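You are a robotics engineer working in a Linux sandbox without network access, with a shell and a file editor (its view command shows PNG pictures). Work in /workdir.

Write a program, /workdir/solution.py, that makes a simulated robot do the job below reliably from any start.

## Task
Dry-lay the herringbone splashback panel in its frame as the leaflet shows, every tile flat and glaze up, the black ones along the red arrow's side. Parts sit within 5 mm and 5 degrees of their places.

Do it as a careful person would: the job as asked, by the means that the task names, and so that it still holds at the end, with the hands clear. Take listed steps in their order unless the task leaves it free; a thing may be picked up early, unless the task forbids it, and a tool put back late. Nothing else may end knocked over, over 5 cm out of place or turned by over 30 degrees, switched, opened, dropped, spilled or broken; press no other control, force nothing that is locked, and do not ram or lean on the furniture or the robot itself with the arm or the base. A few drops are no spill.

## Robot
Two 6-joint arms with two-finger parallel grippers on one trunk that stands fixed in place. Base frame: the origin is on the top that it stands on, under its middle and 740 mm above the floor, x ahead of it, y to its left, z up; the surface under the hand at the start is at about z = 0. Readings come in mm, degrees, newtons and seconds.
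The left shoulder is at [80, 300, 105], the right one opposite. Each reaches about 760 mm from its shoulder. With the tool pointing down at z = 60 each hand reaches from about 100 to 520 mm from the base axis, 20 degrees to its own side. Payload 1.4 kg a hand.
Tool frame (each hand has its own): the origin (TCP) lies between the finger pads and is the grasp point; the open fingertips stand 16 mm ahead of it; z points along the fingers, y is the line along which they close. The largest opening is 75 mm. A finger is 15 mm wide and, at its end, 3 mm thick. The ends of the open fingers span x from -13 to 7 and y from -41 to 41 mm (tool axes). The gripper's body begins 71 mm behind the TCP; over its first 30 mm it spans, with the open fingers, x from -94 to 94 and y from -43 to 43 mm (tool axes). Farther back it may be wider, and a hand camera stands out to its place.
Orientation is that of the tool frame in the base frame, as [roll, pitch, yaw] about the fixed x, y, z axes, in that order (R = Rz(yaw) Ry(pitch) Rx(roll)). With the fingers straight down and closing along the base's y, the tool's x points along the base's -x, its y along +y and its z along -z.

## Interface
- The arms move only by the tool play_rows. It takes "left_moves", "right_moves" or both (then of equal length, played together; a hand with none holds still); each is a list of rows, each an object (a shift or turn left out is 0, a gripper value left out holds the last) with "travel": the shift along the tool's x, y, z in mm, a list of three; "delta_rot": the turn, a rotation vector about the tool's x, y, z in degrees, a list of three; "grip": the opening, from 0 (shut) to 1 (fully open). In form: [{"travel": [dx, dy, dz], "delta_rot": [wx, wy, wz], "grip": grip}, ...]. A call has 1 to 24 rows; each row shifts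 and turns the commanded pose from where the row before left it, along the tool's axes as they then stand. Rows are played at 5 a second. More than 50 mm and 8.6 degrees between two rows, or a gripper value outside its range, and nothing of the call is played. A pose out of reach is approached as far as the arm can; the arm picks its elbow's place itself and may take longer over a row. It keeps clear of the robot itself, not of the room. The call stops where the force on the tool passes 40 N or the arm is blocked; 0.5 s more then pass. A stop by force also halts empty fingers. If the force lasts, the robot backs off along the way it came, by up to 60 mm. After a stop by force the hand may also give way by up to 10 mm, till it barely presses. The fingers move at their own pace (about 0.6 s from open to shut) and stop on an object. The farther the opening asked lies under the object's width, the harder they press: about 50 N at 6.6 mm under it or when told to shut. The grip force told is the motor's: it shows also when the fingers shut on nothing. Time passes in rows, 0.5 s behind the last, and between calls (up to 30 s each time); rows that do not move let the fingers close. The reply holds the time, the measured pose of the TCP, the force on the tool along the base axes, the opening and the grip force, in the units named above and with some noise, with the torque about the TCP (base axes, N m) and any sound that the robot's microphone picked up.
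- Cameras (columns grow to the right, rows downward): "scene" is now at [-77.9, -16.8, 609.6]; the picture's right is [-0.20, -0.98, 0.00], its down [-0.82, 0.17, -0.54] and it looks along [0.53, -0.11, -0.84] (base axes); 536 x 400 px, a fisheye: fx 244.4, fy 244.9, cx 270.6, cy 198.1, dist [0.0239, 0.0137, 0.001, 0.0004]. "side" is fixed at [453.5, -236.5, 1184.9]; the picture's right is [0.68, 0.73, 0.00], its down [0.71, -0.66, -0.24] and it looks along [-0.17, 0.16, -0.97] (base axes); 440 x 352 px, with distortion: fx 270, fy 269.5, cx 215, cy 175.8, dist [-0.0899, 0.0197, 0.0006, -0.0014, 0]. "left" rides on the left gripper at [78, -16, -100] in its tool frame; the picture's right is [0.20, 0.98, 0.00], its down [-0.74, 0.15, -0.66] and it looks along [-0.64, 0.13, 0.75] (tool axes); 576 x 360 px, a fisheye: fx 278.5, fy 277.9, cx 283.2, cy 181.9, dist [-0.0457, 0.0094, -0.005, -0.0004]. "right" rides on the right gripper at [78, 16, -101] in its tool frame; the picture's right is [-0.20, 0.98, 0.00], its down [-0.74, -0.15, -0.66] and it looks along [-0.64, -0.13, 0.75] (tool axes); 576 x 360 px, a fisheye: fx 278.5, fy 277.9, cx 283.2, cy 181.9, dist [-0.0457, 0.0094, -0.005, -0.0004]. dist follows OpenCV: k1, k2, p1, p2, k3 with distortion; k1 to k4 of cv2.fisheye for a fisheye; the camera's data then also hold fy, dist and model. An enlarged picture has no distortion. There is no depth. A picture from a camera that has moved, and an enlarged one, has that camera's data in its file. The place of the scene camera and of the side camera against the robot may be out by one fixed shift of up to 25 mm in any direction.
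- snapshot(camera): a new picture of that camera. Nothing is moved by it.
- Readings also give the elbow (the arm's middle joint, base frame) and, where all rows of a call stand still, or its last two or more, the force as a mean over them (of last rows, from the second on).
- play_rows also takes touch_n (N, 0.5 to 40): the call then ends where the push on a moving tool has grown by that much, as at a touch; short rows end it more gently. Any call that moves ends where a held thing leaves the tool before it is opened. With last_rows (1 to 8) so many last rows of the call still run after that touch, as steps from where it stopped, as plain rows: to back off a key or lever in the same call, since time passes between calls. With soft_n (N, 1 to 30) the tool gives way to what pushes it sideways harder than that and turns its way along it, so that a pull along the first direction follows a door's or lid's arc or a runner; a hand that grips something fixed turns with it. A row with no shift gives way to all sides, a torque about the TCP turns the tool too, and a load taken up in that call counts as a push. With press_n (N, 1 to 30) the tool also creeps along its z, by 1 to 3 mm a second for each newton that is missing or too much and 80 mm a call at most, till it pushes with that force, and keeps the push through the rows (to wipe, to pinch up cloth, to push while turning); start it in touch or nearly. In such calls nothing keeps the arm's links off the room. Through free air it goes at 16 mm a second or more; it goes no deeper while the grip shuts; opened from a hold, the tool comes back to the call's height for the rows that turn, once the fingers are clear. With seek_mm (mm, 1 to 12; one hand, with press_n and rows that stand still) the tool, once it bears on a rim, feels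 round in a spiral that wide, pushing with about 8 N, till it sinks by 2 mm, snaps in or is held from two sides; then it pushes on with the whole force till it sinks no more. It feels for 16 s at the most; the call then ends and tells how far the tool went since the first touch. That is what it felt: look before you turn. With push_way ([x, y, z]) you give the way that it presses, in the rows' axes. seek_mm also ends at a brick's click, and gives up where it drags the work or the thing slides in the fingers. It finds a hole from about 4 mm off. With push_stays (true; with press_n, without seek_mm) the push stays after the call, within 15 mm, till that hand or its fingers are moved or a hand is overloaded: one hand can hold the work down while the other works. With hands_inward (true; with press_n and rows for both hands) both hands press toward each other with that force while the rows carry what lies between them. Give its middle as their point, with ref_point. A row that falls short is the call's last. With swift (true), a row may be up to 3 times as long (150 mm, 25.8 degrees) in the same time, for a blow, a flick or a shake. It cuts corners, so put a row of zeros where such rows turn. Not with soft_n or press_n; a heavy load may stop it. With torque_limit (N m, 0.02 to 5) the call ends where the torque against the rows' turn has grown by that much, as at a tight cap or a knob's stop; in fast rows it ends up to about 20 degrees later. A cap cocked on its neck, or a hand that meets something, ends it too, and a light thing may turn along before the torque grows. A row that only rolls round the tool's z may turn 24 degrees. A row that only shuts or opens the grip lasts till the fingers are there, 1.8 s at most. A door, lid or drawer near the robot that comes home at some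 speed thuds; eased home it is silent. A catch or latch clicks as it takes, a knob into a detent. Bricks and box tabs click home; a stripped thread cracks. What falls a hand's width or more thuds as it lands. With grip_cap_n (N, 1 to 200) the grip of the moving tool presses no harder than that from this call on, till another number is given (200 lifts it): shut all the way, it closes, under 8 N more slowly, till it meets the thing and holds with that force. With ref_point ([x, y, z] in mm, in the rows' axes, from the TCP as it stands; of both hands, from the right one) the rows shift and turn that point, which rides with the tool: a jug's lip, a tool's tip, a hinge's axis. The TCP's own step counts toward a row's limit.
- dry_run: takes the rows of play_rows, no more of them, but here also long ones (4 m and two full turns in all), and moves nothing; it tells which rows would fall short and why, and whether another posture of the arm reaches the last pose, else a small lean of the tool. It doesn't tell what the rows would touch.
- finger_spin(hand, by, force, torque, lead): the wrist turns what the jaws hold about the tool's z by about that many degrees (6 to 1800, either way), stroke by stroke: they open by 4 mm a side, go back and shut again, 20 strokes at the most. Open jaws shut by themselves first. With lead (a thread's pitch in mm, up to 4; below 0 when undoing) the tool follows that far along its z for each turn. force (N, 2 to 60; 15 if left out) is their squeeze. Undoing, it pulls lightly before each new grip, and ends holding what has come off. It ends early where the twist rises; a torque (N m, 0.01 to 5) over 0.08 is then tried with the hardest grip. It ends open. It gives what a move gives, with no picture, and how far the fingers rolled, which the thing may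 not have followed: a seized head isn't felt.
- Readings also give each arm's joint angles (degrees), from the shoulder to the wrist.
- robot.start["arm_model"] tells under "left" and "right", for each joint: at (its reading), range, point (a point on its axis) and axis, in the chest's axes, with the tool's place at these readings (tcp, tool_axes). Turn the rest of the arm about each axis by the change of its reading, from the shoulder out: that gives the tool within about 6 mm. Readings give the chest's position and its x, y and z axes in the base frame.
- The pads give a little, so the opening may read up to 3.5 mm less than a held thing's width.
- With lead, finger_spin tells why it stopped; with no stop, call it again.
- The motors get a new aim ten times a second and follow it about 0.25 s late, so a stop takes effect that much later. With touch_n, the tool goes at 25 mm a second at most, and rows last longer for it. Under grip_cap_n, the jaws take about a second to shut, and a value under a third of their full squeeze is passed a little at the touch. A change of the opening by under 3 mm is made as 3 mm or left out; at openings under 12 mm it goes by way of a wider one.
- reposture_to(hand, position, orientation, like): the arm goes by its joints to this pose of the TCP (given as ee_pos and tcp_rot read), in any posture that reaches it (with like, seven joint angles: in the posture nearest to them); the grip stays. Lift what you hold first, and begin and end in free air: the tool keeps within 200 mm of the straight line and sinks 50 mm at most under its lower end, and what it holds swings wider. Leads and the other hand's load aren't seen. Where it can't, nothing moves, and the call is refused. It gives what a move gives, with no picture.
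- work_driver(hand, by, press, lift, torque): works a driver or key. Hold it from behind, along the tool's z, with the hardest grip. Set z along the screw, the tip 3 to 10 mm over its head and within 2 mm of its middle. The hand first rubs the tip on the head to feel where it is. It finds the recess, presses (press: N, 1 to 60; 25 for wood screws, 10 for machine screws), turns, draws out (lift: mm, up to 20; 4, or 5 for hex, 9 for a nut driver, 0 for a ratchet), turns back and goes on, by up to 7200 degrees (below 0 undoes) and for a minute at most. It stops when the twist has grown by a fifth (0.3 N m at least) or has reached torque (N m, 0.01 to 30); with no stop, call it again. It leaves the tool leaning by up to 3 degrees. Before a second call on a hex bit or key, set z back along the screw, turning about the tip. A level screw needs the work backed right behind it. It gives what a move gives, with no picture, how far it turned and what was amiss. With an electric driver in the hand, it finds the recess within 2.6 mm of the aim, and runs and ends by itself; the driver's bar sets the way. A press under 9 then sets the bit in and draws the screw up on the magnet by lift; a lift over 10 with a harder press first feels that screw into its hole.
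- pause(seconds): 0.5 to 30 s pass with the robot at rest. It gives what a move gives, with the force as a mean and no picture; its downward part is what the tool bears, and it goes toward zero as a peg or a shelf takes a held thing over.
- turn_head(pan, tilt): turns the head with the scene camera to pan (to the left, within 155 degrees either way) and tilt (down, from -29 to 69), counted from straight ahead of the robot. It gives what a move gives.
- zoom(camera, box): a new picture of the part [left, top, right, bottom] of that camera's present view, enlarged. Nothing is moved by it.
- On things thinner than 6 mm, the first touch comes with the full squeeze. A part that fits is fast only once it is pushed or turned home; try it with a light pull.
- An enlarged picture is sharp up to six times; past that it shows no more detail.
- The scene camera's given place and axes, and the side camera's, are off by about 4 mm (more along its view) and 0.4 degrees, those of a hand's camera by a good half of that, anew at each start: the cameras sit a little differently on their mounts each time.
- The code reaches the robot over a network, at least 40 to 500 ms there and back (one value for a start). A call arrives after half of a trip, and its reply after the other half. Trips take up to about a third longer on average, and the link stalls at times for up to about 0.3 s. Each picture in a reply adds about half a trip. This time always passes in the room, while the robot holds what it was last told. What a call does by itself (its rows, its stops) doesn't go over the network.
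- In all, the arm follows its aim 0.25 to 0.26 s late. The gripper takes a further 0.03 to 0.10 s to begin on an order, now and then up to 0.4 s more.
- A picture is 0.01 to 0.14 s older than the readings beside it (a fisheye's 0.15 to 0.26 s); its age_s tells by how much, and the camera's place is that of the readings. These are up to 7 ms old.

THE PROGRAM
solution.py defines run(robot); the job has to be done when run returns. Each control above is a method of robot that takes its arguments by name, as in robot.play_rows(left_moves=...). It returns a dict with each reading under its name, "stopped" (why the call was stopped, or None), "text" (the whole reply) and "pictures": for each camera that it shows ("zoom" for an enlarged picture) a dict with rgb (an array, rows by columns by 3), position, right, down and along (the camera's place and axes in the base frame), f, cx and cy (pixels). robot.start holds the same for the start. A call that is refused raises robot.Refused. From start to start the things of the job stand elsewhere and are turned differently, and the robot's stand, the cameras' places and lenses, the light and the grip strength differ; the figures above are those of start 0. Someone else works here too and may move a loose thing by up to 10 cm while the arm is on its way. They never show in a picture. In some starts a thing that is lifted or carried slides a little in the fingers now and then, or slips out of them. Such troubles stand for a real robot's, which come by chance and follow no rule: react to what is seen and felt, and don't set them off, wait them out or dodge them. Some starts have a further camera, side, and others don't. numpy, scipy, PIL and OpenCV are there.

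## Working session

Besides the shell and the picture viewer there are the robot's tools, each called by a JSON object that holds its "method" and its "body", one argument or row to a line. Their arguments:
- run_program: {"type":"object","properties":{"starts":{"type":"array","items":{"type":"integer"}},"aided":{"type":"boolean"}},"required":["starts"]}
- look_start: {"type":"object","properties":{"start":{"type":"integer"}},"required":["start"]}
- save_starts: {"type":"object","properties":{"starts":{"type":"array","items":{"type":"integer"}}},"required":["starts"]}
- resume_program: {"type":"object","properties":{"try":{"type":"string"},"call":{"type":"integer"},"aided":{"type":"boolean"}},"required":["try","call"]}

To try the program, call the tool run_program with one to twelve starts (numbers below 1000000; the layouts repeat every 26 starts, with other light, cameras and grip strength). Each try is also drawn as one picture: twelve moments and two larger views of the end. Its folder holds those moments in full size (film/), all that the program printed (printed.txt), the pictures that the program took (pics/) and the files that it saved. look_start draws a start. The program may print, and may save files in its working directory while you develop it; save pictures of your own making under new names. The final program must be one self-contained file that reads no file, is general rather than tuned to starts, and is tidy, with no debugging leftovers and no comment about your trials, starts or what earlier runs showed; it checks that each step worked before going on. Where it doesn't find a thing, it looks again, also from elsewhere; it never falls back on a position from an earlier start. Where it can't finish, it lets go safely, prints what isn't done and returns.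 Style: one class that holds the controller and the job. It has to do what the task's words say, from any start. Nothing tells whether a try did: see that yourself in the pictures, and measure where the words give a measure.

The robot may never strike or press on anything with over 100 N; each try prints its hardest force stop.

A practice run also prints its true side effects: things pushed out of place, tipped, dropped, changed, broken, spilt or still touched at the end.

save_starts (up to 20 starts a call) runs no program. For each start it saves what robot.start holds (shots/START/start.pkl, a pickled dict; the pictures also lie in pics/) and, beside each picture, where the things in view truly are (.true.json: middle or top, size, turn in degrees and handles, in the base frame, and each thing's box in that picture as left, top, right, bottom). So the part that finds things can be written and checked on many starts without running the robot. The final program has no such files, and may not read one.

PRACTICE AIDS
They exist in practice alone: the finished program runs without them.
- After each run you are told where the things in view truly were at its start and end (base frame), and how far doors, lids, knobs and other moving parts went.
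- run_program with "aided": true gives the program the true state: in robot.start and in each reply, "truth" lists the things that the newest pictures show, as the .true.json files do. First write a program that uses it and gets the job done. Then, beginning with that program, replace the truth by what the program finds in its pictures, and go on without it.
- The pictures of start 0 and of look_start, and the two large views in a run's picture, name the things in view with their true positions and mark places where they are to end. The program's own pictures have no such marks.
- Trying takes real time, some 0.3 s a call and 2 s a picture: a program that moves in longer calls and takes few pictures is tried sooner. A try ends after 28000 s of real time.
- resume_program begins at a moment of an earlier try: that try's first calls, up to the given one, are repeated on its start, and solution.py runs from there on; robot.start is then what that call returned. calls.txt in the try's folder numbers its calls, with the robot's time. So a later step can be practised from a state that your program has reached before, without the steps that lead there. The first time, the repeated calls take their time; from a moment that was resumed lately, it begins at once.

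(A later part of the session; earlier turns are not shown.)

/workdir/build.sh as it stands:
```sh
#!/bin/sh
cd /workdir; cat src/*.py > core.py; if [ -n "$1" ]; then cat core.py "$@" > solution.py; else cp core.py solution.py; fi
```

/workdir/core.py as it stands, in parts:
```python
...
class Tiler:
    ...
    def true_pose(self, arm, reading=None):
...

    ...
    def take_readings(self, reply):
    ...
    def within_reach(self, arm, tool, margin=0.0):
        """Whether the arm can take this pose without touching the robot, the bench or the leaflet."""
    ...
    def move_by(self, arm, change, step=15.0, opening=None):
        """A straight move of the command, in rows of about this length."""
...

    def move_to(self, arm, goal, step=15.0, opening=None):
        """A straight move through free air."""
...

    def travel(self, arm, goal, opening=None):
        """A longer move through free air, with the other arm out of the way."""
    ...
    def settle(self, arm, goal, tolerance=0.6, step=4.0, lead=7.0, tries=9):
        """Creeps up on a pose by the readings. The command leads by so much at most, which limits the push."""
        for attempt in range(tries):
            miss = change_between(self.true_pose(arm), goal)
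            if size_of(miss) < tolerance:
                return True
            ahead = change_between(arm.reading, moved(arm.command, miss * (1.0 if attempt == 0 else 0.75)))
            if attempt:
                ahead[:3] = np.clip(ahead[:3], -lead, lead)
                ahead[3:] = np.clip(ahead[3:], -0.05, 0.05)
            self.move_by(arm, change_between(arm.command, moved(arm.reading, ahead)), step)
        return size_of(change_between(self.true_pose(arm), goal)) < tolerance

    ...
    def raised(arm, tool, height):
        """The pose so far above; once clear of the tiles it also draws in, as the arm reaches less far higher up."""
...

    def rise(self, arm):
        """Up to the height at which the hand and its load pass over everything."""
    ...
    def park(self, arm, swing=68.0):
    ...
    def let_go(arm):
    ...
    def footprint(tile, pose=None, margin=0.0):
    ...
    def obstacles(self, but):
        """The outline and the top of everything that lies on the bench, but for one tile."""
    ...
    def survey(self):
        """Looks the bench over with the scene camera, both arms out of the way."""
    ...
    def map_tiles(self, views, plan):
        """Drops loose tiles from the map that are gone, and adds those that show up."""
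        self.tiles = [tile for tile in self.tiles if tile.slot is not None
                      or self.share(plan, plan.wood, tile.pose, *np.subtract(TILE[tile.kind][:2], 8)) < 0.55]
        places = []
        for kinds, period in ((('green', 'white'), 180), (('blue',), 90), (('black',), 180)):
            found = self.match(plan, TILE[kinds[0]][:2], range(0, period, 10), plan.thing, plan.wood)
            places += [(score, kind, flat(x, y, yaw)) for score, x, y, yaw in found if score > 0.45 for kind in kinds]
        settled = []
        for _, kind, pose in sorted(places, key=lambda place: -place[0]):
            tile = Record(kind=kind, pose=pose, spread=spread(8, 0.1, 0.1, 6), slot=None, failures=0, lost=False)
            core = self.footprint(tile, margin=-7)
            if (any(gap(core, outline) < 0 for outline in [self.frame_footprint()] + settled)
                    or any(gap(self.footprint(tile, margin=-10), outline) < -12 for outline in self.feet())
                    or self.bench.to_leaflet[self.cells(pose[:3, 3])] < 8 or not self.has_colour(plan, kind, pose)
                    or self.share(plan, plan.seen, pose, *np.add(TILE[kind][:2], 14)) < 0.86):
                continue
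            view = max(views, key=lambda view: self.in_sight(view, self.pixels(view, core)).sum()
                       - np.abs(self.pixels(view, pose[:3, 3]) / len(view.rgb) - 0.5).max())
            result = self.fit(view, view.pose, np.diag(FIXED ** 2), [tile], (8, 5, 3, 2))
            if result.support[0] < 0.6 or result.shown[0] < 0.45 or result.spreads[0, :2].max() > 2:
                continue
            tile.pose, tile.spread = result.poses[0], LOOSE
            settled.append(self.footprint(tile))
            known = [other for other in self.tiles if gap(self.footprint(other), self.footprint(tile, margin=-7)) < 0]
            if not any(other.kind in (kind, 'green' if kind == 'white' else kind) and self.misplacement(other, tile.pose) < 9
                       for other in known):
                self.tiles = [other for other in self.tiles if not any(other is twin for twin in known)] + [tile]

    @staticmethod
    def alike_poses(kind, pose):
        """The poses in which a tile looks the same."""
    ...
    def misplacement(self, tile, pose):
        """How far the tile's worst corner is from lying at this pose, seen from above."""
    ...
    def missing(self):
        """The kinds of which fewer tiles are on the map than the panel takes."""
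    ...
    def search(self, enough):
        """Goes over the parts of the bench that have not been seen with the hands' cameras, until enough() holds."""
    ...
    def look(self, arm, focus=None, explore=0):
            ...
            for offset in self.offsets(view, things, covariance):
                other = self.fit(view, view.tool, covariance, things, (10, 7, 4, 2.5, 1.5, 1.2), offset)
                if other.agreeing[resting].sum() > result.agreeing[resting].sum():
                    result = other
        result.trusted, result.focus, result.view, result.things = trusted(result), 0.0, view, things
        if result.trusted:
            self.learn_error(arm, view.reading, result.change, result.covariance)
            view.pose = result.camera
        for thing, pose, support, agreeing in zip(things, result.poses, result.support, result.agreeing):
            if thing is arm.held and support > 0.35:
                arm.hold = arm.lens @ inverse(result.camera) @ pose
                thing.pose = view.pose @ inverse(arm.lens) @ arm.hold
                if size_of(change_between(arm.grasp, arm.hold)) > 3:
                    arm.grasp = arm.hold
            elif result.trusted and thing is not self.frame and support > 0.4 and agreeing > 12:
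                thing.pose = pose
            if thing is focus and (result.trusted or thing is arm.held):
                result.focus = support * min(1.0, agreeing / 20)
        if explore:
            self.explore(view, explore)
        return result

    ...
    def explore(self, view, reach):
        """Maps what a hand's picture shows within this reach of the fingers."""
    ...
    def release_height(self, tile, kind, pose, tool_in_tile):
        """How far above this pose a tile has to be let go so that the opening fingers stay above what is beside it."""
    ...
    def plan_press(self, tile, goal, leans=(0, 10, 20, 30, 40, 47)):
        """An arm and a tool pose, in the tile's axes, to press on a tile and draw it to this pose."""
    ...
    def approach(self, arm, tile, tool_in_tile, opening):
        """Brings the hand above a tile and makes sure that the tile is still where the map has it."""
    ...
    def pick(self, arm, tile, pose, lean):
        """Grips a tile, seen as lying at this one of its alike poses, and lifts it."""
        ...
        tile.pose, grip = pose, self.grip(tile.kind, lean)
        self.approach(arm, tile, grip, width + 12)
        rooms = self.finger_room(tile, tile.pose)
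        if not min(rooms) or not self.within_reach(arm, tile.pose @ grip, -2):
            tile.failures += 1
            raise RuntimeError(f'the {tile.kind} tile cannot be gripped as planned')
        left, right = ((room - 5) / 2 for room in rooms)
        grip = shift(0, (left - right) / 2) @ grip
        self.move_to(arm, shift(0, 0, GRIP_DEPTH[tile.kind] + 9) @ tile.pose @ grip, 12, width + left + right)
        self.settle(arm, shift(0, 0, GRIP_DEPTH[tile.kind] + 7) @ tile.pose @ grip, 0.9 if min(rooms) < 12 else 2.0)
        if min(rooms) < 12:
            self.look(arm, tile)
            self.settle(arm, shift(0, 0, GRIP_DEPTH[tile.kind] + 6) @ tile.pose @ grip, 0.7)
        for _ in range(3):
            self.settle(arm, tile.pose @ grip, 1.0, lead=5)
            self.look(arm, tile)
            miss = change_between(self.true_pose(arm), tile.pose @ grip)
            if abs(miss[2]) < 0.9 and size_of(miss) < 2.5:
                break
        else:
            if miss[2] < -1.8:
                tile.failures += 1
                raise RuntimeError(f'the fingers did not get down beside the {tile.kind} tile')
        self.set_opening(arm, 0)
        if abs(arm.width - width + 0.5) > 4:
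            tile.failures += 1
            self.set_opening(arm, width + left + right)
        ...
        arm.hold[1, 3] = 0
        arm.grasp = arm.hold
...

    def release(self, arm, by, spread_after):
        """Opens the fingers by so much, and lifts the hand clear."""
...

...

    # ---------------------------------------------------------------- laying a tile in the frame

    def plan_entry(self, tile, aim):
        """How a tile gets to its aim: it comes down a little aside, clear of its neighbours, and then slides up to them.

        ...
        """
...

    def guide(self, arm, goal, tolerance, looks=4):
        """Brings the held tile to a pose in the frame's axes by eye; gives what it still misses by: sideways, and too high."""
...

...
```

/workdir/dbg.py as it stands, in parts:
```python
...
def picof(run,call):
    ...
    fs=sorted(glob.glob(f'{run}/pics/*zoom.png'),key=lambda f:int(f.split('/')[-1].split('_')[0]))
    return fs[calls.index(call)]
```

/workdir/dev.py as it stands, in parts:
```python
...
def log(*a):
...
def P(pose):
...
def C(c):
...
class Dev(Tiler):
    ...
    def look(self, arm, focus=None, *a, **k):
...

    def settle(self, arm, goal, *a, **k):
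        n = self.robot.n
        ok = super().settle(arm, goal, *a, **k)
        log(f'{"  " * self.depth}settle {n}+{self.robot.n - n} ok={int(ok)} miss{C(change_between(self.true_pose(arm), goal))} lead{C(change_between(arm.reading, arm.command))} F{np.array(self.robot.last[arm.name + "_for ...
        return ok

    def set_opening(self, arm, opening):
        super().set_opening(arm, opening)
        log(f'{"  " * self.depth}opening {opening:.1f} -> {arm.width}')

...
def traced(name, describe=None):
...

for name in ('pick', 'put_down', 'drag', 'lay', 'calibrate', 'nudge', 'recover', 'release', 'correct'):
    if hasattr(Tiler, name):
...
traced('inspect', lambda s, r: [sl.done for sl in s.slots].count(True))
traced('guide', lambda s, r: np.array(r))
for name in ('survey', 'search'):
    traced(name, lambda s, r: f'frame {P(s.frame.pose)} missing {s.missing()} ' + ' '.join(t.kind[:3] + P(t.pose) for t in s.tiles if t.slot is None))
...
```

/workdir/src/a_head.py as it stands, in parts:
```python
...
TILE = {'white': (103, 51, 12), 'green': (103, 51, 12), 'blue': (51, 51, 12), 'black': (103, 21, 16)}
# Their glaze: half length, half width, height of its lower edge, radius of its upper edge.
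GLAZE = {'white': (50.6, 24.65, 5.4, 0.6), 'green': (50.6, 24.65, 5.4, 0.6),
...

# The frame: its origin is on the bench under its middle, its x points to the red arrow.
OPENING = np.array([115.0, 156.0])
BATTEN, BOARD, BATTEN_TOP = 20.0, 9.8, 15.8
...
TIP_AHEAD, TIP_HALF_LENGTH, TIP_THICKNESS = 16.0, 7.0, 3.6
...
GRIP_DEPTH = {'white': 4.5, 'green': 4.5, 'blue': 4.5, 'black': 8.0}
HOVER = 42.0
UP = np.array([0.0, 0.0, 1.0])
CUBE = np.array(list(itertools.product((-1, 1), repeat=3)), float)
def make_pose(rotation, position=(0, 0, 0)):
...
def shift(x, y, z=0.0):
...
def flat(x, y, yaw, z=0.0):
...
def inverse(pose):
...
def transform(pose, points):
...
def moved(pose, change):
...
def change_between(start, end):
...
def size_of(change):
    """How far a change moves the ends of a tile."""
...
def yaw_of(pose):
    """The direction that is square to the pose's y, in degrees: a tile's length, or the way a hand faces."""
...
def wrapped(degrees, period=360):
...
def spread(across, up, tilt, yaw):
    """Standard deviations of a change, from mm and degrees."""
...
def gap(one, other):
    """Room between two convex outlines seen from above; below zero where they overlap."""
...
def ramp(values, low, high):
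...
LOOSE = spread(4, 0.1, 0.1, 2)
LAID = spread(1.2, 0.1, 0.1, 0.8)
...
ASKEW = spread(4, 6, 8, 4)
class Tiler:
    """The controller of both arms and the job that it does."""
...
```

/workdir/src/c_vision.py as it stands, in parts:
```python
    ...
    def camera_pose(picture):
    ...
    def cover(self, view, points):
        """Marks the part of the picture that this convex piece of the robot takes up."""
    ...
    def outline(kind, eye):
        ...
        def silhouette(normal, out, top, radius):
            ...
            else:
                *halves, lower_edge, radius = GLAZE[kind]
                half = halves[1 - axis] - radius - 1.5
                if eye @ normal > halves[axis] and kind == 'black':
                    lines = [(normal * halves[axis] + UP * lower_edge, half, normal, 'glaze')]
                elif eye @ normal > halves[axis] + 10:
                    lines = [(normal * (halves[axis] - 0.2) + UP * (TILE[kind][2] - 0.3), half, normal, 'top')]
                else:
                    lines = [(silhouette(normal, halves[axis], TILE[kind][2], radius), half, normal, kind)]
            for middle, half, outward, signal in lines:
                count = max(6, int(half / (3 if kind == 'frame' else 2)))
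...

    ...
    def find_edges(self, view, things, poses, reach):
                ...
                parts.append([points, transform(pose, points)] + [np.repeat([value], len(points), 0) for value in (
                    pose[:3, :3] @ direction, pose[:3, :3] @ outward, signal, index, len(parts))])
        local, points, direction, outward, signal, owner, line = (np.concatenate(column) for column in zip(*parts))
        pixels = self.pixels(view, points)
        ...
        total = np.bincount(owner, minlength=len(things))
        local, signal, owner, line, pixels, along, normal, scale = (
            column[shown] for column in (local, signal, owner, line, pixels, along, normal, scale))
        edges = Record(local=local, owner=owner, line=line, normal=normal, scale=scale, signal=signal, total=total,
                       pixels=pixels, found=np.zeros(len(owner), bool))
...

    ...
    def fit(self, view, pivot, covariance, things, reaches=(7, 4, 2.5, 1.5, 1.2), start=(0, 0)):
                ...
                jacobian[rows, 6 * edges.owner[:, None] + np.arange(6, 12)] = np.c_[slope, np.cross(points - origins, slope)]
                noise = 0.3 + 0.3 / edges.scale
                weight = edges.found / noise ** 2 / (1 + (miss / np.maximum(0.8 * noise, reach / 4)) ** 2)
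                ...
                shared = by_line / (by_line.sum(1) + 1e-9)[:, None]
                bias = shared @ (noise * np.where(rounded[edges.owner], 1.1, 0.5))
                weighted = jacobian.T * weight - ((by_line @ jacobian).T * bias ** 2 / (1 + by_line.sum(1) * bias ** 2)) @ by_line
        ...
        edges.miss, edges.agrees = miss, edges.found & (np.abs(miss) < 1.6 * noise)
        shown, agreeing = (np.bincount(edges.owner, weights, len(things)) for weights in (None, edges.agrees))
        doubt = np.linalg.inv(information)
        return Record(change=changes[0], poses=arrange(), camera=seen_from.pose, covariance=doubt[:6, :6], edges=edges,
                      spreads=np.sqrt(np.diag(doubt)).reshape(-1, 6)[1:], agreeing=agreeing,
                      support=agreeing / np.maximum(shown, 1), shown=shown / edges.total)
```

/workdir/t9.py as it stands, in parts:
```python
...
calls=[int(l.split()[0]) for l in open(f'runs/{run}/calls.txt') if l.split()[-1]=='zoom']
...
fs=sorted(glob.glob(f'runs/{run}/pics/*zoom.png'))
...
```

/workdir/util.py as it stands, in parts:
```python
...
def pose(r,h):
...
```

```bash
cd /workdir && grep zoom runs/015_start18/calls.txt | awk '$1>43' | wc -l; ls runs/015_start18/pics/*zoom.png | wc -l; cat > /tmp/p.py <<'EOF'
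import re
s=open('dbg.py').read()
s=s.replace("return fs[calls.index(call)]","return fs[calls.index(call)-len(calls)]")
open('dbg.py','w').write(s)
s=open('t9.py').read()
s=re.sub(r"off.picof=.*\n","",s);open('t9.py','w').write(s)
EOF
python3 /tmp/p.py; python3 t9.py
```

```text
21
21
48 [ 81.  16. 170.] [([50.2, 0.0, 9.5], [0.5, 0.5, 0.5]), ([-49.1, 0.0, 14.4], [-1.1, -1.0, 0.4]), ([-0.0, 9.2, 9.5], [-2.1, -2.0, -1.7]), ([-0.0, -9.1, 12.2], [0.2, 0.3, 0.5])]
51 [ 84.  14. 133.] [([50.2, 0.0, 9.5], [-0.5, -0.5, -0.4]), ([-48.7, 0.0, 14.9], [0.4, 0.5, 0.5]), ([-0.0, 9.2, 9.5], [-2.2, -0.8, 0.0]), ([-0.0, -9.1, 12.4], [-0.0, 0.1, 1.0])]
56 [-12.  80. 178.] [([49.9, 0.0, 13.1], [0.0, 0.1, 0.1]), ([-50.1, 0.0, 12.5], [0.2, 0.3, 0.3]), ([-0.0, 9.2, 9.5], [-0.4, -0.3, -0.3]), ([-0.0, -8.6, 13.7], [0.2, 0.4, 0.5])]
59 [ 74. -40. 168.] [([50.2, 0.0, 9.5], [0.8, 0.8, 0.8]), ([-0.0, 9.0, 12.9], [-0.1, 0.1, 0.7]), ([8.4, -9.2, 9.5], [-0.4, -0.3, -0.1])]
61 [194.  81. 121.] [([50.2, 0.0, 9.5], [-1.6, -1.4, -1.3]), ([40.0, 9.2, 9.5], [-3.2, -3.2, -2.9]), ([33.7, -8.1, 14.4], [-0.5, -0.3, -0.0])]
63 [118. 169. 122.] [([-48.1, 0.0, 15.3], [-0.3, -0.3, -0.3]), ([-10.5, 9.2, 9.5], [-2.9, -2.9, -2.7]), ([-14.7, -7.0, 15.4], [0.1, 0.2, 0.2])]
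65 [ 25. 204. 122.] [([50.1, 0.0, 12.5], [0.4, 0.4, 0.5]), ([21.0, 9.2, 9.5], [-3.4, -3.2, -3.1]), ([18.9, -6.7, 15.5], [-0.3, -0.2, -0.1])]
67 [148.  54. 123.] [([50.2, 0.0, 9.5], [-1.8, -1.7, -1.6]), ([-47.8, 1.9, 15.5], [-0.1, 0.4, 0.6]), ([-0.0, 9.2, 9.5], [-3.3, -3.0, -1.1]), ([23.2, -8.6, 13.8], [-0.0, 0.0, 0.1])]
121 [ 82.  13. 181.] [([50.2, 0.0, 9.5], [0.3, 0.3, 0.3]), ([-0.0, 9.2, 9.5], [-1.6, -1.0, -0.1]), ([12.6, -9.2, 12.1], [0.2, 0.2, 0.2])]
124 [ 83.  13. 138.] [([50.2, 0.0, 9.5], [-0.4, -0.0, -0.0]), ([18.9, 9.2, 9.5], [-1.2, 0.0, 0.1]), ([25.3, -9.1, 12.3], [0.1, 0.1, 0.2])]
```

```bash
cd /workdir && cat > ed.py <<'EOF'
def sub(f,a,b,n=1):
    f=f if '.' in f else [x for x in __import__('glob').glob('/workdir/src/'+f+'*.py')][0]
    s=open(f).read();assert s.count(a)>=1,(f,a);assert n==0 or s.count(a)==1,('many',f,a);open(f,'w').write(s.replace(a,b))
def cut(f,a,b,new):
    """replace from the start of a up to the start of b"""
    f=f if '.' in f else [x for x in __import__('glob').glob('/workdir/src/'+f+'*.py')][0]
    s=open(f).read();i=s.index(a);j=s.index(b,i+1) if b else len(s);open(f,'w').write(s[:i]+new+s[j:])
EOF
python3 - <<'EOF'
from ed import *
sub('c',"""                if eye @ normal > halves[axis] and kind == 'black':
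                    lines = [(normal * halves[axis] + UP * lower_edge, half, normal, 'glaze')]
                elif eye @ normal > halves[axis] + 10:
                    lines = [(normal * (halves[axis] - 0.2) + UP * (TILE[kind][2] - 0.3), half, normal, 'top')]
                else:
                    lines = [(silhouette(normal, halves[axis], TILE[kind][2], radius), half, normal, kind)]
""","""                beyond = eye @ normal - halves[axis]
                if beyond < 10:
                    lines = [(silhouette(normal, halves[axis], TILE[kind][2], radius), half, normal, kind)]
                elif kind == 'black':
                    # The lower its side is seen from, the farther up it mirrors the bench.
                    lines = [(normal * halves[axis] + UP * (9.5 + 3.3 * ramp(beyond / eye[2], 0.3, 0.9)), half, normal, 'glaze')]
                else:
                    lines = [(normal * (halves[axis] - 0.2) + UP * (TILE[kind][2] - 0.3), half, normal, 'top')]
""")
sub('c',"*halves, lower_edge, radius = GLAZE[kind]","*halves, radius = GLAZE[kind]")
cut('a',"# Their glaze","\n# The frame","""# Their glaze: half length, half width, radius of its upper edge.
GLAZE = {'white': (50.6, 24.65, 0.6), 'green': (50.6, 24.65, 0.6), 'blue': (24.65, 24.65, 0.6), 'black': (50.3, 9.3, 4.5)}
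""")
sub('c',"noise = 0.3 + 0.3 / edges.scale","noise = (0.3 + 0.3 / edges.scale) * np.where(rounded[edges.owner], 1.8, 1.0)")
sub('c',"bias = shared @ (noise * np.where(rounded[edges.owner], 1.1, 0.5))","bias = shared @ noise / 2")
sub('c',"""        shown, agreeing = (np.bincount(edges.owner, weights, len(things)) for weights in (None, edges.agrees))
""","""        shown, agreeing = (np.bincount(2 * edges.owner + edges.axis, weights, 2 * len(things)).reshape(-1, 2)
                           for weights in (None, edges.agrees))
""")
sub('c',"""spreads=np.sqrt(np.diag(doubt)).reshape(-1, 6)[1:], agreeing=agreeing,
                      support=agreeing / np.maximum(shown, 1), shown=shown / edges.total)""","""spreads=np.sqrt(np.diag(doubt)).reshape(-1, 6)[1:], agreeing=agreeing.sum(1), shown=shown.sum(1) / edges.total,
                      support=agreeing.sum(1) / np.maximum(shown.sum(1), 1), pinned=(agreeing / np.maximum(shown, 6)).min(1))""")
sub('c',"""pose[:3, :3] @ outward, signal, index, len(parts))])
        local, points, direction, outward, signal, owner, line = (""","""pose[:3, :3] @ outward, signal, index, len(parts), int(direction[0]))])
        local, points, direction, outward, signal, owner, line, axis = (""")
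sub('c',"""        local, signal, owner, line, pixels, along, normal, scale = (
            column[shown] for column in (local, signal, owner, line, pixels, along, normal, scale))
        edges = Record(local=local, owner=owner, line=line,""","""        local, signal, owner, line, axis, pixels, along, normal, scale = (
            column[shown] for column in (local, signal, owner, line, axis, pixels, along, normal, scale))
        edges = Record(local=local, owner=owner, line=line, axis=axis,""")
cut('d',"        for thing, pose, support, agreeing in zip(things, result.poses","        if explore:","""        for thing, pose, support, pinned in zip(things, result.poses, result.support, result.pinned):
            if thing is arm.held and support > 0.35:
                arm.hold = arm.lens @ inverse(result.camera) @ pose
                thing.pose = view.pose @ inverse(arm.lens) @ arm.hold
                if size_of(change_between(arm.grasp, arm.hold)) > 3:
                    arm.grasp = arm.hold
            elif result.trusted and thing is not self.frame and support > 0.4 and pinned > 0.2:
                thing.pose = pose
            if thing is focus and (result.trusted or thing is arm.held):
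                result.focus = min(support, 1.5 * pinned)
""")
sub('d',"""            if not any(other.kind in (kind, 'green' if kind == 'white' else kind) and self.misplacement(other, tile.pose) < 9
                       for other in known):
                self.tiles = [other for other in self.tiles if not any(other is twin for twin in known)] + [tile]
""","""            same = next((other for other in known if other.kind in (kind, 'green' if kind == 'white' else kind)), None)
            self.tiles = [other for other in self.tiles if other is same or not any(other is twin for twin in known)]
            if same is None:
                self.tiles.append(tile)
            elif self.misplacement(same, tile.pose) > 7:
                same.pose = min(self.alike_poses(kind, tile.pose), key=lambda alike: abs(wrapped(yaw_of(alike) - yaw_of(same.pose))))
""")
sub('b',"""            self.move_by(arm, change_between(arm.command, moved(arm.reading, ahead)), step)
""","""            if not self.move_by(arm, change_between(arm.command, moved(arm.reading, ahead)), step) and attempt:
                break
""")
EOF
./build.sh dev.py
```

```text
(no output)
```

{"method": "resume_program", "body": {
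  "try": "014_start18",
  "call": 1,
  "aided": true
}}

```text
start 18: the program crashed; ended at 1 s after 0 calls; force stops 0; side effects: none; picture: runs/016_start18/film.png
truly, at the start (base frame, mm): black pencil tile middle [519.0, -15.0, 8.0], turned -88.0 degrees; black pencil tile middle [464.0, -520.0, 8.0], turned 9.0 degrees; black pencil tile middle [406.0, 297.0, 8.0], turned -34.0 degrees; square blue tile middle [604.0, -365.0, 6.0], turned -91.0 degrees; white tile middle [417.0, -379.0, 6.0], turned 0.0 degrees; white tile middle [190.0, -275.0, 6.0], turned -45.0 degrees; square blue tile middle [494.0, -168.0, 6.0], turned -110.0 degrees; green tile middle [359.0, 493.0, 6.0], turned -131.0 degrees; green tile middle [341.0, 182.0, 6.0], turned 91.0 degrees; green tile middle [172.0, 437.0, 6.0], turned -94.0 degrees; green tile middle [260.0, 315.0, 6.0], turned 109.0 degrees; white tile middle [307.0, -508.0, 6.0], turned 52.0 degrees; white tile middle [158.0, -421.0, 6.0], turned 21.0 degrees; white tile middle [117.0, -65.0, 6.0], turned 125.0 degrees; square blue tile middle [545.0, 305.0, 6.0], turned -159.0 degrees; square blue tile middle [507.0, 136.0, 6.0], turned -92.0 degrees
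truly, at the end (base frame, mm): black pencil tile middle [519.0, -15.0, 8.0], turned -88.0 degrees; black pencil tile middle [464.0, -520.0, 8.0], turned 9.0 degrees; black pencil tile middle [406.0, 297.0, 8.0], turned -34.0 degrees; square blue tile middle [604.0, -365.0, 6.0], turned -91.0 degrees; white tile middle [417.0, -379.0, 6.0], turned 0.0 degrees; white tile middle [190.0, -275.0, 6.0], turned -45.0 degrees; square blue tile middle [494.0, -168.0, 6.0], turned -110.0 degrees; green tile middle [359.0, 493.0, 6.0], turned -131.0 degrees; green tile middle [341.0, 182.0, 6.0], turned 91.0 degrees; green tile middle [172.0, 437.0, 6.0], turned -94.0 degrees; green tile middle [260.0, 315.0, 6.0], turned 109.0 degrees; white tile middle [307.0, -508.0, 6.0], turned 52.0 degrees; white tile middle [158.0, -421.0, 6.0], turned 21.0 degrees; white tile middle [117.0, -65.0, 6.0], turned 125.0 degrees; square blue tile middle [545.0, 305.0, 6.0], turned -159.0 degrees; square blue tile middle [507.0, 136.0, 6.0], turned -92.0 degrees
Traceback (most recent call last):
  File "solution.py", line 1524, in run
    t = Dev(proxy)
  File "solution.py", line 163, in __init__
    arm.mount = inverse(arm.reading) @ self.camera_pose(robot.start['pictures'][arm.name])
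                                                        ~~~~~~~~~~~~~~~~~~~~~~~^^^^^^^^^^
KeyError: 'left'
Traceback (most recent call last):
  File "solution.py", line 1529, in run
    print('calls', proxy.n, 'time', proxy.time, 'real', round(time.time() - t0), 'done', sum(s.done for s in t.slots))
                                                                                                             ^
UnboundLocalError: cannot access local variable 't' where it is not associated with a value
```

{"method": "run_program", "body": {
  "starts": [18],
  "aided": true
}}

```text
start 18: the program ran to its end; ended at 184 s after 152 calls; force stops 0; side effects: none; picture: runs/017_start18/film.png
truly, at the start (base frame, mm): black pencil tile middle [519.0, -15.0, 8.0], turned -88.0 degrees; black pencil tile middle [464.0, -520.0, 8.0], turned 9.0 degrees; black pencil tile middle [406.0, 297.0, 8.0], turned -34.0 degrees; square blue tile middle [604.0, -365.0, 6.0], turned -91.0 degrees; white tile middle [417.0, -379.0, 6.0], turned 0.0 degrees; white tile middle [190.0, -275.0, 6.0], turned -45.0 degrees; square blue tile middle [494.0, -168.0, 6.0], turned -110.0 degrees; green tile middle [359.0, 493.0, 6.0], turned -131.0 degrees; green tile middle [341.0, 182.0, 6.0], turned 91.0 degrees; green tile middle [172.0, 437.0, 6.0], turned -94.0 degrees; green tile middle [260.0, 315.0, 6.0], turned 109.0 degrees; white tile middle [307.0, -508.0, 6.0], turned 52.0 degrees; white tile middle [158.0, -421.0, 6.0], turned 21.0 degrees; white tile middle [117.0, -65.0, 6.0], turned 125.0 degrees; square blue tile middle [545.0, 305.0, 6.0], turned -159.0 degrees; square blue tile middle [507.0, 136.0, 6.0], turned -92.0 degrees
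truly, at the end (base frame, mm): black pencil tile middle [519.0, -15.0, 8.0], turned -88.0 degrees; black pencil tile middle [464.0, -520.0, 8.0], turned 9.0 degrees; black pencil tile middle [422.0, 54.0, 17.0], turned -90.0 degrees; square blue tile middle [604.0, -365.0, 6.0], turned -91.0 degrees; white tile middle [417.0, -379.0, 6.0], turned 0.0 degrees; white tile middle [190.0, -275.0, 6.0], turned -45.0 degrees; square blue tile middle [494.0, -168.0, 6.0], turned -110.0 degrees; green tile middle [359.0, 493.0, 6.0], turned -131.0 degrees; green tile middle [341.0, 182.0, 6.0], turned 91.0 degrees; green tile middle [172.0, 437.0, 6.0], turned -94.0 degrees; green tile middle [260.0, 315.0, 6.0], turned 109.0 degrees; white tile middle [307.0, -508.0, 6.0], turned 52.0 degrees; white tile middle [158.0, -421.0, 6.0], turned 21.0 degrees; white tile middle [117.0, -65.0, 6.0], turned 125.0 degrees; square blue tile middle [545.0, 305.0, 6.0], turned -159.0 degrees; square blue tile middle [507.0, 136.0, 6.0], turned -92.0 degrees
black tile (column 1, row 1): the tile needs a correction
calls 152 time 183.1 real 151 done 0
```

```bash
cd /workdir && sed -n '/===/,$p' runs/017_start18/log.txt | cut -c1-230
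```

```text
=== 44 t=76 black tile (column 1, row 1)
pick 44 left black(410.5,295.5,-0.0|147.3) (410.5,295.5,-0.0|-32.7) 0
  look 47 l tr=1 d[-0.8 -0.7 2.1|0.1 -0.4 0.1] sd[1.1 0.9 0.9] n=202/208 foc=0.98 (409.9,296.2,-0.0|-33.0) moved[-0.7 0.7 -0.0|0.0 0.0 -0.3] est-true [ 3.9 -0.8 -0. ] 1.0
  settle 48+1 ok=1 miss[0.8 0.1 0.1|0.0 -0.1 -0.0] lead[0.5 0.6 -2.2|0.0 0.1 0.2] F[ 0.  -0.5  0.9]
  settle 49+2 ok=1 miss[-0.3 -0.4 0.5|0.0 0.1 -0.0] lead[-0.3 -0.4 -1.2|0.1 0.4 0.2] F[ 0.8 -0.1  0.6]
  look 52 l tr=1 d[0.3 -0.1 -0.8|-0.2 0.1 -0.1] sd[1.1 1.1 0.7] n=131/145 foc=0.82 (410.2,295.4,-0.0|-33.8) moved[0.3 -0.9 0.0|-0.0 -0.0 -0.7] est-true [ 4.2 -1.6 -0. ] 0.2
  settle 52+3 ok=1 miss[-0.4 -0.1 0.9|-0.2 -0.0 -0.0] lead[1.3 -1.2 1.3|-0.2 -0.2 0.0] F[ 1.2 -0.3 -0.5]
  look 56 l tr=1 d[0.3 0.1 -0.3|-0.0 0.0 0.2] sd[0.9 1.  0.6] n=132/146 foc=0.80 (410.2,294.8,0.0|-34.2) moved[0.0 -0.6 0.0|-0.0 -0.0 -0.4] est-true [ 4.2 -2.2  0. ] -0.2
  settle 56+1 ok=1 miss[-0.3 0.2 0.4|0.2 -0.0 0.2] lead[1.0 -1.0 1.7|-0.0 -0.2 0.2] F[ 7.  -0.7 -0.5]
  look 58 l tr=1 d[0.0 0.2 -0.0|0.0 0.0 0.0] sd[0.9 0.9 0.6] n=138/153 foc=0.80 (410.3,294.6,0.0|-34.2) moved[0.1 -0.2 0.0|-0.0 -0.0 -0.0] est-true [ 4.3 -2.4  0. ] -0.2
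  opening 0.0 -> 20.5
  look 61 l tr=1 d[0.0 0.1 0.2|0.0 -0.0 0.0] sd[0.9 1.  0.7] n=151/156 foc=1.00 (409.6,293.9,13.3|-34.2) moved[-0.4 -0.7 0.4|-0.0 -0.1 0.1] est-true [ 3.6 -2.1  0.3] -0.2
lay 63 left black tile (column 1, row 1) (429.1,51.5,9.8|-89.7)
  look 65 l tr=1 d[-0.2 -2.2 -2.3|0.4 -0.1 -0.0] sd[0.3 0.2 0.5] n=273/330 foc=0.78 (418.2,50.1,34.9|-89.9) moved[-2.1 -1.5 -1.7|0.2 -0.1 0.1] est-true [ 4.2 -1.9 -0.1] 0.1
  settle 66+1 ok=1 miss[0.7 0.1 0.5|0.1 -0.0 0.2] lead[2.0 -0.0 2.0|0.2 0.2 0.3] F[-1.6  1.6 -1.8]
  settle 67+2 ok=1 miss[-0.1 -0.0 0.3|-0.1 -0.1 -0.1] lead[1.6 -0.1 -0.0|0.0 0.1 0.3] F[0.1 0.5 1.2]
  settle 69+5 ok=0 miss[1.6 1.1 1.3|0.1 -0.0 -0.1] lead[3.8 0.0 6.1|-0.2 -0.7 0.2] F[-6.8  7.1 -3.3]
  guide 74 left (104.2,103.4,10.5|-90.0) 0.9
    settle 74+9 ok=0 miss[1.5 -0.5 -0.6|-0.2 -0.2 0.0] lead[3.1 -0.7 4.2|-0.2 -0.5 0.3] F[-7.8  6.2 -2.3]
    look 84 l tr=1 d[0.7 0.6 -0.2|0.0 0.0 0.1] sd[0.2 0.2 0.4] n=217/258 foc=0.60 (426.9,52.6,11.2|-89.6) moved[-0.6 0.6 0.1|0.0 0.0 0.2] est-true [ 3.9 -1.4  0.2] 0.4
    settle 84+9 ok=0 miss[0.6 0.0 0.4|0.1 -0.0 0.1] lead[2.4 -0.7 4.5|0.2 -0.5 0.1] F[-3.2  2.  -3.5]
    look 94 l tr=1 d[-0.2 0.1 0.0|0.0 0.0 0.0] sd[0.2 0.2 0.4] n=212/252 foc=0.63 (426.9,50.2,10.4|-89.8) moved[-1.6 -1.2 0.2|0.3 -0.0 0.0] est-true [ 4.9 -2.8  0.4] 0.2
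    settle 94+9 ok=0 miss[-1.0 -0.0 -2.1|0.2 0.2 -0.1] lead[1.7 0.1 0.8|0.1 0.1 0.3] F[-3.3  3.7 -1. ]
    look 104 l tr=1 d[-0.7 -1.0 -0.1|0.1 -0.0 -0.2] sd[0.2 0.2 0.4] n=214/256 foc=0.65 (427.5,50.5,12.8|-90.0) moved[-2.6 -0.8 0.2|0.2 -0.0 -0.3] est-true [ 4.5 -2.5 -0.2] -0.0
  -> [1.8 2.4]
  look 106 l tr=1 d[0.5 -0.4 0.2|0.0 -0.1 0.0] sd[0.3 0.2 0.4] n=270/307 foc=1.00 (427.7,51.3,33.4|-89.9 t0.3) moved[-1.2 0.6 0.6|-0.3 -0.1 0.2] est-true [ 4.7 -1.6  0.4] 0.1
  guide 107 left (100.0,100.0,27.8|-90.0) 1.5
    settle 107+1 ok=1 miss[0.5 -0.4 0.2|-0.1 -0.1 -0.0] lead[1.6 -1.0 4.0|-0.3 -0.3 0.3] F[-9.2  7.  -3.2]
    look 109 l tr=1 d[0.1 0.8 -0.3|0.0 0.0 0.1] sd[0.3 0.2 0.4] n=252/305 foc=0.74 (423.3,47.7,28.1|-89.5) moved[-1.0 -0.8 0.5|0.2 -0.2 0.2] est-true [ 4.3 -2.3  0.1] 0.5
    settle 109+0 ok=1 miss[0.5 -0.1 0.6|-0.3 -0.1 -0.2] lead[1.6 -1.0 4.0|-0.3 -0.3 0.3] F[-9.2  7.  -3.2]
    look 110 l tr=1 d[0.2 -0.1 0.1|-0.0 -0.0 0.0] sd[0.2 0.2 0.4] n=250/306 foc=0.75 (423.6,47.6,28.4|-89.5) moved[-0.8 -0.8 1.2|-0.1 -0.2 0.1] est-true [ 4.6 -2.5  0.4] 0.5
    settle 110+0 ok=1 miss[0.3 -0.0 0.5|-0.3 -0.1 -0.2] lead[1.6 -1.0 4.0|-0.3 -0.3 0.3] F[-9.2  7.  -3.2]
    look 111 l tr=1 d[0.0 -0.0 0.0|-0.0 -0.0 -0.0] sd[0.2 0.2 0.3] n=255/306 foc=0.75 (423.6,47.7,28.4|-89.6) moved[-1.0 -0.5 1.1|-0.2 -0.2 -0.0] est-true [ 4.6 -2.3  0.4] 0.4
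  -> [1.5 0.7]
  settle 111+2 ok=1 miss[0.2 0.2 0.3|-0.1 -0.1 -0.1] lead[1.7 -0.4 3.4|-0.3 -0.4 0.2] F[-2.5  0.9 -0.4]
  settle 113+5 ok=0 miss[0.9 -0.2 -0.6|0.1 -0.1 0.2] lead[2.2 -0.3 4.3|-0.1 -0.4 0.3] F[-3.5  2.8 -2.1]
  settle 118+2 ok=1 miss[0.2 0.8 -0.5|0.1 0.2 0.2] lead[1.8 0.9 1.1|0.3 0.0 0.5] F[-2.9  3.3 -0.6]
  settle 120+5 ok=0 miss[-0.7 -0.2 0.9|-0.1 -0.1 0.2] lead[0.9 1.5 3.8|0.0 -0.1 0.5] F[ 1.2 -0.8 -0.7]
  guide 125 left (104.2,103.4,10.5|-90.0) 0.9
    settle 125+9 ok=0 miss[-0.8 -0.4 -1.2|-0.3 0.3 -0.0] lead[0.8 0.6 3.2|-0.1 -0.1 0.4] F[-1.4  2.1 -0.8]
    look 135 l tr=1 d[-0.1 -0.2 -0.3|0.1 0.1 -0.1] sd[0.3 0.2 0.4] n=212/246 foc=0.75 (428.2,52.7,11.7|-89.4 t0.3) moved[-1.7 0.8 -0.0|-0.0 0.1 0.3] est-true [ 4.2 -1.3  0.7] 0.6
    settle 135+3 ok=1 miss[0.1 -0.4 -0.1|-0.1 0.0 0.0] lead[0.8 0.2 1.8|-0.3 0.1 0.3] F[-5.8  4.4 -2. ]
    look 139 l tr=1 d[0.1 0.3 0.1|0.0 -0.1 0.1] sd[0.2 0.2 0.4] n=215/255 foc=0.63 (427.3,50.8,11.0|-89.8 t0.4) moved[-1.6 -1.0 0.5|0.3 -0.1 -0.0] est-true [ 4.3 -3.2  0. ] 0.2
    settle 139+9 ok=0 miss[0.3 0.4 -2.0|-0.1 0.2 -0.1] lead[1.4 0.3 4.1|-0.4 -0.2 0.3] F[-1.9  1.3 -1.2]
    look 149 l tr=1 d[0.1 -0.1 -0.1|0.1 -0.0 0.0] sd[0.2 0.2 0.4] n=217/261 foc=0.66 (427.3,52.3,12.7|-89.6) moved[-1.5 1.2 0.2|-0.2 0.1 0.1] est-true [ 4.3 -1.7  0.7] 0.4
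  -> [1.9 2.3]
  release 149 left 6 [4.  4.  6.  0.1 0.1 0.1]
    opening 27.0 -> 27.5
  inspect 151 left black tile (column 1, row 1)
    look 152 l tr=1 d[-0.3 -0.7 -0.0|-0.0 -0.1 -0.0] sd[0.3 0.2 0.4] n=307/357 foc=0.91 (427.9,56.8,18.6|-89.1 t5.7) moved[-0.9 4.6 8.8|5.4 -1.7 0.7] est-true [5.7 2.1 9.6] 0.9 off[-1.0 4.7 8.8|5.4 -1.7 0.7]
  -> 0
=== 152 t=183 black tile (column 1, row 1)
TROUBLE 152 the tile needs a correction
frame (325.4,-52.4,-0.0|0.3)
```

```bash
cd /workdir
python3 - <<'EOF'
from ed import *
cut('b',"    def settle(self","    def set_opening",'''    def settle(self, arm, goal, sideways, up, lead=8.0, tries=6):
        """Creeps up on a pose by the readings, to these tolerances. The command leads by so much at most, which limits the push."""
        for attempt in range(tries + 1):
            miss = change_between(self.true_pose(arm), goal)
            near = size_of(miss * [1, 1, 0, 1, 1, 1]) < sideways and abs(miss[2]) < up
            if near or attempt == tries:
                return near
            ahead = change_between(arm.reading, moved(arm.command, miss * (0.8 if attempt else 1.0)))
            if attempt:
                ahead = np.clip(ahead, -spread(lead, lead, 3, 3), spread(lead, lead, 3, 3))
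            if not self.move_by(arm, change_between(arm.command, moved(arm.reading, ahead)), 4) and attempt:
                return False

    def relax(self, arm):
        """Takes the sideways push off the hand, so that it does not jump when it lets go."""
        lead = change_between(arm.command, arm.reading)
        if np.linalg.norm(lead[:2]) > 3:
            self.move_by(arm, np.r_[lead[:2] * (1 - 1.5 / np.linalg.norm(lead[:2])), 0, 0, 0, 0])

''')
cut('f',"        self.move_to(arm, shift(0, 0, GRIP_DEPTH[tile.kind] + 9)","        self.set_opening(arm, 0)\n        if abs(arm.width",'''        above = shift(0, 0, GRIP_DEPTH[tile.kind] + 7)
        self.move_to(arm, shift(0, 0, 3) @ above @ tile.pose @ grip, 12, width + left + right)
        if min(rooms) < 12:
            self.look(arm, tile)
        self.settle(arm, above @ tile.pose @ grip, np.clip(min(left, right) - 1, 0.8, 2.5), 3)
        self.settle(arm, shift(0, 0, 0.6) @ tile.pose @ grip, 2.5, 1.6, lead=5)
        for _ in range(3):
            self.look(arm, tile)
            before = arm.reading
            arrived = self.settle(arm, tile.pose @ grip, 2.5, 1.1, lead=6)
            if size_of(change_between(before, arm.reading)) < 3.5:
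                break
        if not arrived and change_between(self.true_pose(arm), tile.pose @ grip)[2] < -1.8:
            tile.failures += 1
            raise RuntimeError(f'the fingers did not get down beside the {tile.kind} tile')
''')
cut('f',"    def release(self","    # ---------------------------------------------------------------- laying",'''    def release(self, arm, by):
        """Opens the fingers by so much, and lifts the hand clear."""
        tile = arm.held
        self.relax(arm)
        tile.pose = self.true_pose(arm) @ arm.hold
        self.set_opening(arm, TILE[tile.kind][1] + by)
        self.let_go(arm)
        self.move_by(arm, [0, 0, 26, 0, 0, 0], 6.5)

    def put_down(self, arm, spot):
        """Sets the held tile on the bare bench."""
        tile = arm.held
        self.travel(arm, self.raised(arm, spot @ inverse(arm.hold), HOVER))
        self.look(arm, tile, explore=150)
        if any(gap(self.footprint(tile, spot), outline) < 6 for outline, _ in self.obstacles(tile)):
            raise RuntimeError('the spot for the tile is taken')
        self.move_to(arm, shift(0, 0, 8) @ spot @ inverse(arm.hold), 10)
        self.settle(arm, shift(0, 0, -1) @ spot @ inverse(arm.hold), 4, 1.5, lead=6, tries=3)
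        self.release(arm, 14)
        tile.pose, tile.spread = flat(*tile.pose[:2, 3], yaw_of(tile.pose)), LOOSE
        self.look(arm, tile)
        self.rise(arm)

    def drag(self, arm, tile, press, goal):
        """Presses on a tile with the shut fingers and draws it along till it is at this pose or will go no farther."""
        self.approach(arm, tile, press, 0)
        start = tile.pose
        way = change_between(start, goal)[:2]
        length = np.linalg.norm(way)
        self.move_to(arm, shift(0, 0, 9) @ start @ press, 12)
        self.settle(arm, shift(0, 0, 4) @ start @ press, 2, 2)
        self.move_by(arm, [0, 0, -8 + change_between(self.true_pose(arm), start @ press)[2], 0, 0, 0], 4)
        first_tip, first_command, sent = transform(self.true_pose(arm), TIP_AHEAD * UP), arm.command, 0.0
        while sent < length + 22:
            gone = (transform(self.true_pose(arm), TIP_AHEAD * UP) - first_tip)[:2]
            if gone @ way / length > length:
                break
            astray = gone - way * (gone @ way) / length ** 2
            step = max(2.0, min(25.0, length + 4 - sent))
            sent += step
            if not self.move_by(arm, np.r_[way / length * step - 0.4 * astray * ramp(length, 8, 20), 0, 0, 0, 0], 4):
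                break
        gone = transform(self.true_pose(arm), TIP_AHEAD * UP) - first_tip
        lag = (arm.command - first_command)[:2, 3] - gone[:2]
        self.move_by(arm, np.r_[-0.85 * lag, 0, 0, 0, 0], 6)
        self.move_by(arm, [0, 0, 36, 0, 0, 0], 9)
        tile.pose = shift(*gone[:2]) @ start

''')
cut('f',"    def guide(self",None,'''    def guide(self, arm, goal, sideways, up, lead=8.0):
        """Brings the held tile to a pose in the frame's axes by eye; gives the change that it still misses by, in those axes."""
        for _ in range(3):
            self.settle(arm, self.frame.pose @ goal @ inverse(arm.hold), sideways, up, lead)
            before = self.true_pose(arm) @ arm.hold
            if not self.look(arm, arm.held).trusted:
                raise RuntimeError('the frame is not where it was')
            if size_of(change_between(before, arm.held.pose)) < 1.5 * sideways:
                break
        self.settle(arm, self.frame.pose @ goal @ inverse(arm.hold), sideways, up, lead, tries=4)
        return change_between(inverse(self.frame.pose) @ self.true_pose(arm) @ arm.hold, goal)

    def lay(self, arm, slot, pose):
        """Lays the held tile in its place, which is this one of the place's alike poses."""
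        tile, aim = arm.held, inverse(self.frame.pose) @ pose

        def tool_for(goal, height):
            return self.frame.pose @ shift(0, 0, height) @ goal @ inverse(arm.hold)

        self.travel(arm, self.raised(arm, tool_for(shift(*self.plan_entry(tile, aim).aside) @ aim, 0), HOVER - BOARD))
        for attempt in range(4):
            if not self.look(arm, tile).trusted:
                raise RuntimeError('the frame is not where it was')
            if not self.within_reach(arm, tool_for(aim, 6), -2):
                raise RuntimeError('the tile has turned in the fingers')
            entry = self.plan_entry(tile, aim)
            start, inward = shift(*entry.aside) @ entry.aim, -np.sign(entry.aside) * (np.abs(entry.aside) > 1)
            goal = shift(*0.6 * inward) @ entry.aim
            release = self.release_height(tile, tile.kind, self.frame.pose @ entry.aim, inverse(arm.hold))
            slide = max(release + 1.2, BATTEN_TOP - BOARD + 2.2 if entry.over_batten else 3)
            self.move_to(arm, tool_for(start, TILE['black'][2] + 5), 10)
            if entry.least < 4:
                self.guide(arm, shift(0, 0, 16) @ start, 1.0, 2)
                self.settle(arm, tool_for(start, 13.5), 0.8, 1.3)
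            elif attempt:
                self.guide(arm, shift(0, 0, 19) @ start, 1.5, 2)
            else:
                self.settle(arm, tool_for(start, 19), 2, 2.5)
            self.settle(arm, tool_for(start, slide), 2.2, 1.3, lead=6, tries=4)
            self.guide(arm, shift(0, 0, slide) @ goal, 1.3, 1.6, lead=11)
            self.settle(arm, tool_for(goal, release - 0.5), 1.5, 1.2, lead=7, tries=4)
            miss = change_between(inverse(self.frame.pose) @ self.true_pose(arm) @ arm.hold, shift(0, 0, release) @ entry.aim)
            if (np.where(inward, miss[:2] * inward, np.abs(miss[:2])) < 2 + attempt).all() and miss[2] > -2.2 - attempt / 2:
                break
            self.relax(arm)
            self.move_by(arm, [0, 0, 24, 0, 0, 0], 6)
        else:
            raise RuntimeError(f'the {tile.kind} tile does not go into its place')
        self.release(arm, 9)
        tile.pose, tile.failures = flat(*tile.pose[:2, 3], yaw_of(tile.pose), BOARD), 0
        tile.slot, slot.tile = slot, tile
        self.inspect(arm, slot)

    def inspect(self, arm, slot):
        """Looks at a laid tile from above, and notes whether it lies flat and in its place."""
        tile = slot.tile
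        tile.spread = LOOSE if tile.kind == 'black' else ASKEW
        seen = self.look(arm, tile).focus > 0.4
        lies_flat = seen and self.footprint(tile)[:, 2].max() < BOARD + 3
        if lies_flat:
            tile.pose, tile.spread = self.flattened(tile.pose, arm), LAID
        slot.done = lies_flat and self.misplacement(tile, self.frame.pose @ slot.place) < 4
        self.rise(arm)

    def flattened(self, pose, arm):
        """The pose flat on the frame's board that looks the same to this arm's camera."""
        eye, top = (self.true_pose(arm) @ arm.lens)[:3, 3], transform(pose, 12 * UP)
        return flat(*(eye + (top - eye) * (BOARD + 12 - eye[2]) / (top[2] - eye[2]))[:2], yaw_of(pose), BOARD)

    def nudge(self, tile, goal):
        """Draws a laid tile to this pose with the shut fingers."""
        plan = self.plan_press(tile, goal)
        if plan is None:
            raise RuntimeError(f'the {tile.kind} tile cannot be reached')
        self.drag(plan[1], tile, plan[2], goal)
        tile.pose = flat(*tile.pose[:2, 3], yaw_of(tile.pose), BOARD)
        self.inspect(plan[1], tile.slot)

    def correct(self, slot):
        """Draws a tile that lies off its place there, and one that rests on an edge toward its low side."""
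        tile = slot.tile
        goal = self.frame.pose @ slot.place
        if self.footprint(tile)[:, 2].max() > BOARD + 3:
            downhill = tile.pose[:2, 2] / np.linalg.norm(tile.pose[:2, 2])
            goal = shift(*downhill * max(1.0, 3 - change_between(tile.pose, goal)[:2] @ downhill)) @ goal
        self.nudge(tile, make_pose(tile.pose[:3, :3], [*goal[:2, 3], tile.pose[2, 3]]))

    # ---------------------------------------------------------------- the job

    def work_on(self, slot):
        """Does the next thing that this place needs."""
        if slot.tile is not None:
            self.correct(slot)
            return
        if slot.kind in self.missing() and not any(tile.kind == slot.kind and tile.slot is None for tile in self.tiles):
            self.survey()
            self.search(lambda: slot.kind not in self.missing())
        plan = self.plan(slot)
        if plan is None:
            raise RuntimeError(f'no {slot.kind} tile is within reach')
        if plan.action == 'drag':
            self.drag(plan.arm, plan.tile, plan.press, plan.goal)
            plan.tile.failures = 0
            self.set_opening(plan.arm, 60)
            self.look(plan.arm, plan.tile, explore=150)
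            return
        self.pick(plan.arm, plan.tile, plan.start, plan.lean)
        if plan.action == 'relay':
            self.put_down(plan.arm, plan.goal)
        else:
            self.lay(plan.arm, slot, plan.goal)

    def run(self):
        self.take_readings(self.robot.turn_head(pan=0, tilt=69))
        self.scene_pose = self.camera_pose(self.robot.snapshot(camera='scene')['pictures']['scene'])
        self.survey()
        self.search(lambda: not self.missing())
        self.lay_panel()

    def lay_panel(self):
        for slot in self.slots:
            for _ in range(8):
                if slot.done:
                    break
                try:
                    self.work_on(slot)
                except RuntimeError as trouble:
                    print(f'{slot.name}: {trouble}')
                    if any(arm.held is not None for arm in self.arms) or any(tile.lost for tile in self.tiles):
                        return
            else:
                return
        for arm in self.arms:
            self.park(arm)


def run(robot):
    Tiler(robot).run()
''')
sub('d',"""        if explore:
            self.explore(view, explore)
""","""        if explore:
            if arm.held is not None:
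                self.cover(view, transform(arm.held.pose, CUBE * np.add(TILE[arm.held.kind], 4) / 2 + 7 * UP))
            self.explore(view, explore)
""")
sub('d',"if tile.slot is not None\n","if tile.slot is not None or tile.spread is not LOOSE\n")
sub('d',"known = [other for other in self.tiles if gap(self.footprint(other), self.footprint(tile, margin=-7)) < 0]","""known = [other for other in self.tiles
                     if other.spread is LOOSE and gap(self.footprint(other), self.footprint(tile, margin=-7)) < 0]""")
sub('dev.py',"('pick', 'put_down', 'drag', 'lay', 'calibrate', 'nudge', 'recover', 'release', 'correct')","('pick', 'put_down', 'drag', 'lay', 'calibrate', 'recover', 'correct')")
sub('dev.py',"traced('guide', lambda s, r: np.array(r))\n","")
sub('dev.py',"""        log(f'{"  " * self.depth}opening {opening:.1f} -> {arm.width}')""","""        log(f'{"  " * self.depth}opening {opening:.1f} -> {arm.width}', P(self.true_pose(arm) @ arm.hold) if arm.held is not None else '')""")
sub('dev.py',"""lead{C(change_between(arm.reading, arm.command))} F{np.array(self.robot.last[arm.name + "_force"])}')""","""lead{change_between(arm.reading, arm.command)[:3]}')""")
EOF
./build.sh dev.py; cat > x2.py <<'EOF'
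RESUME='017_start18/S0044.pkl'
EOF
./build.sh dev.py x2.py
```

```text
(no output)
```

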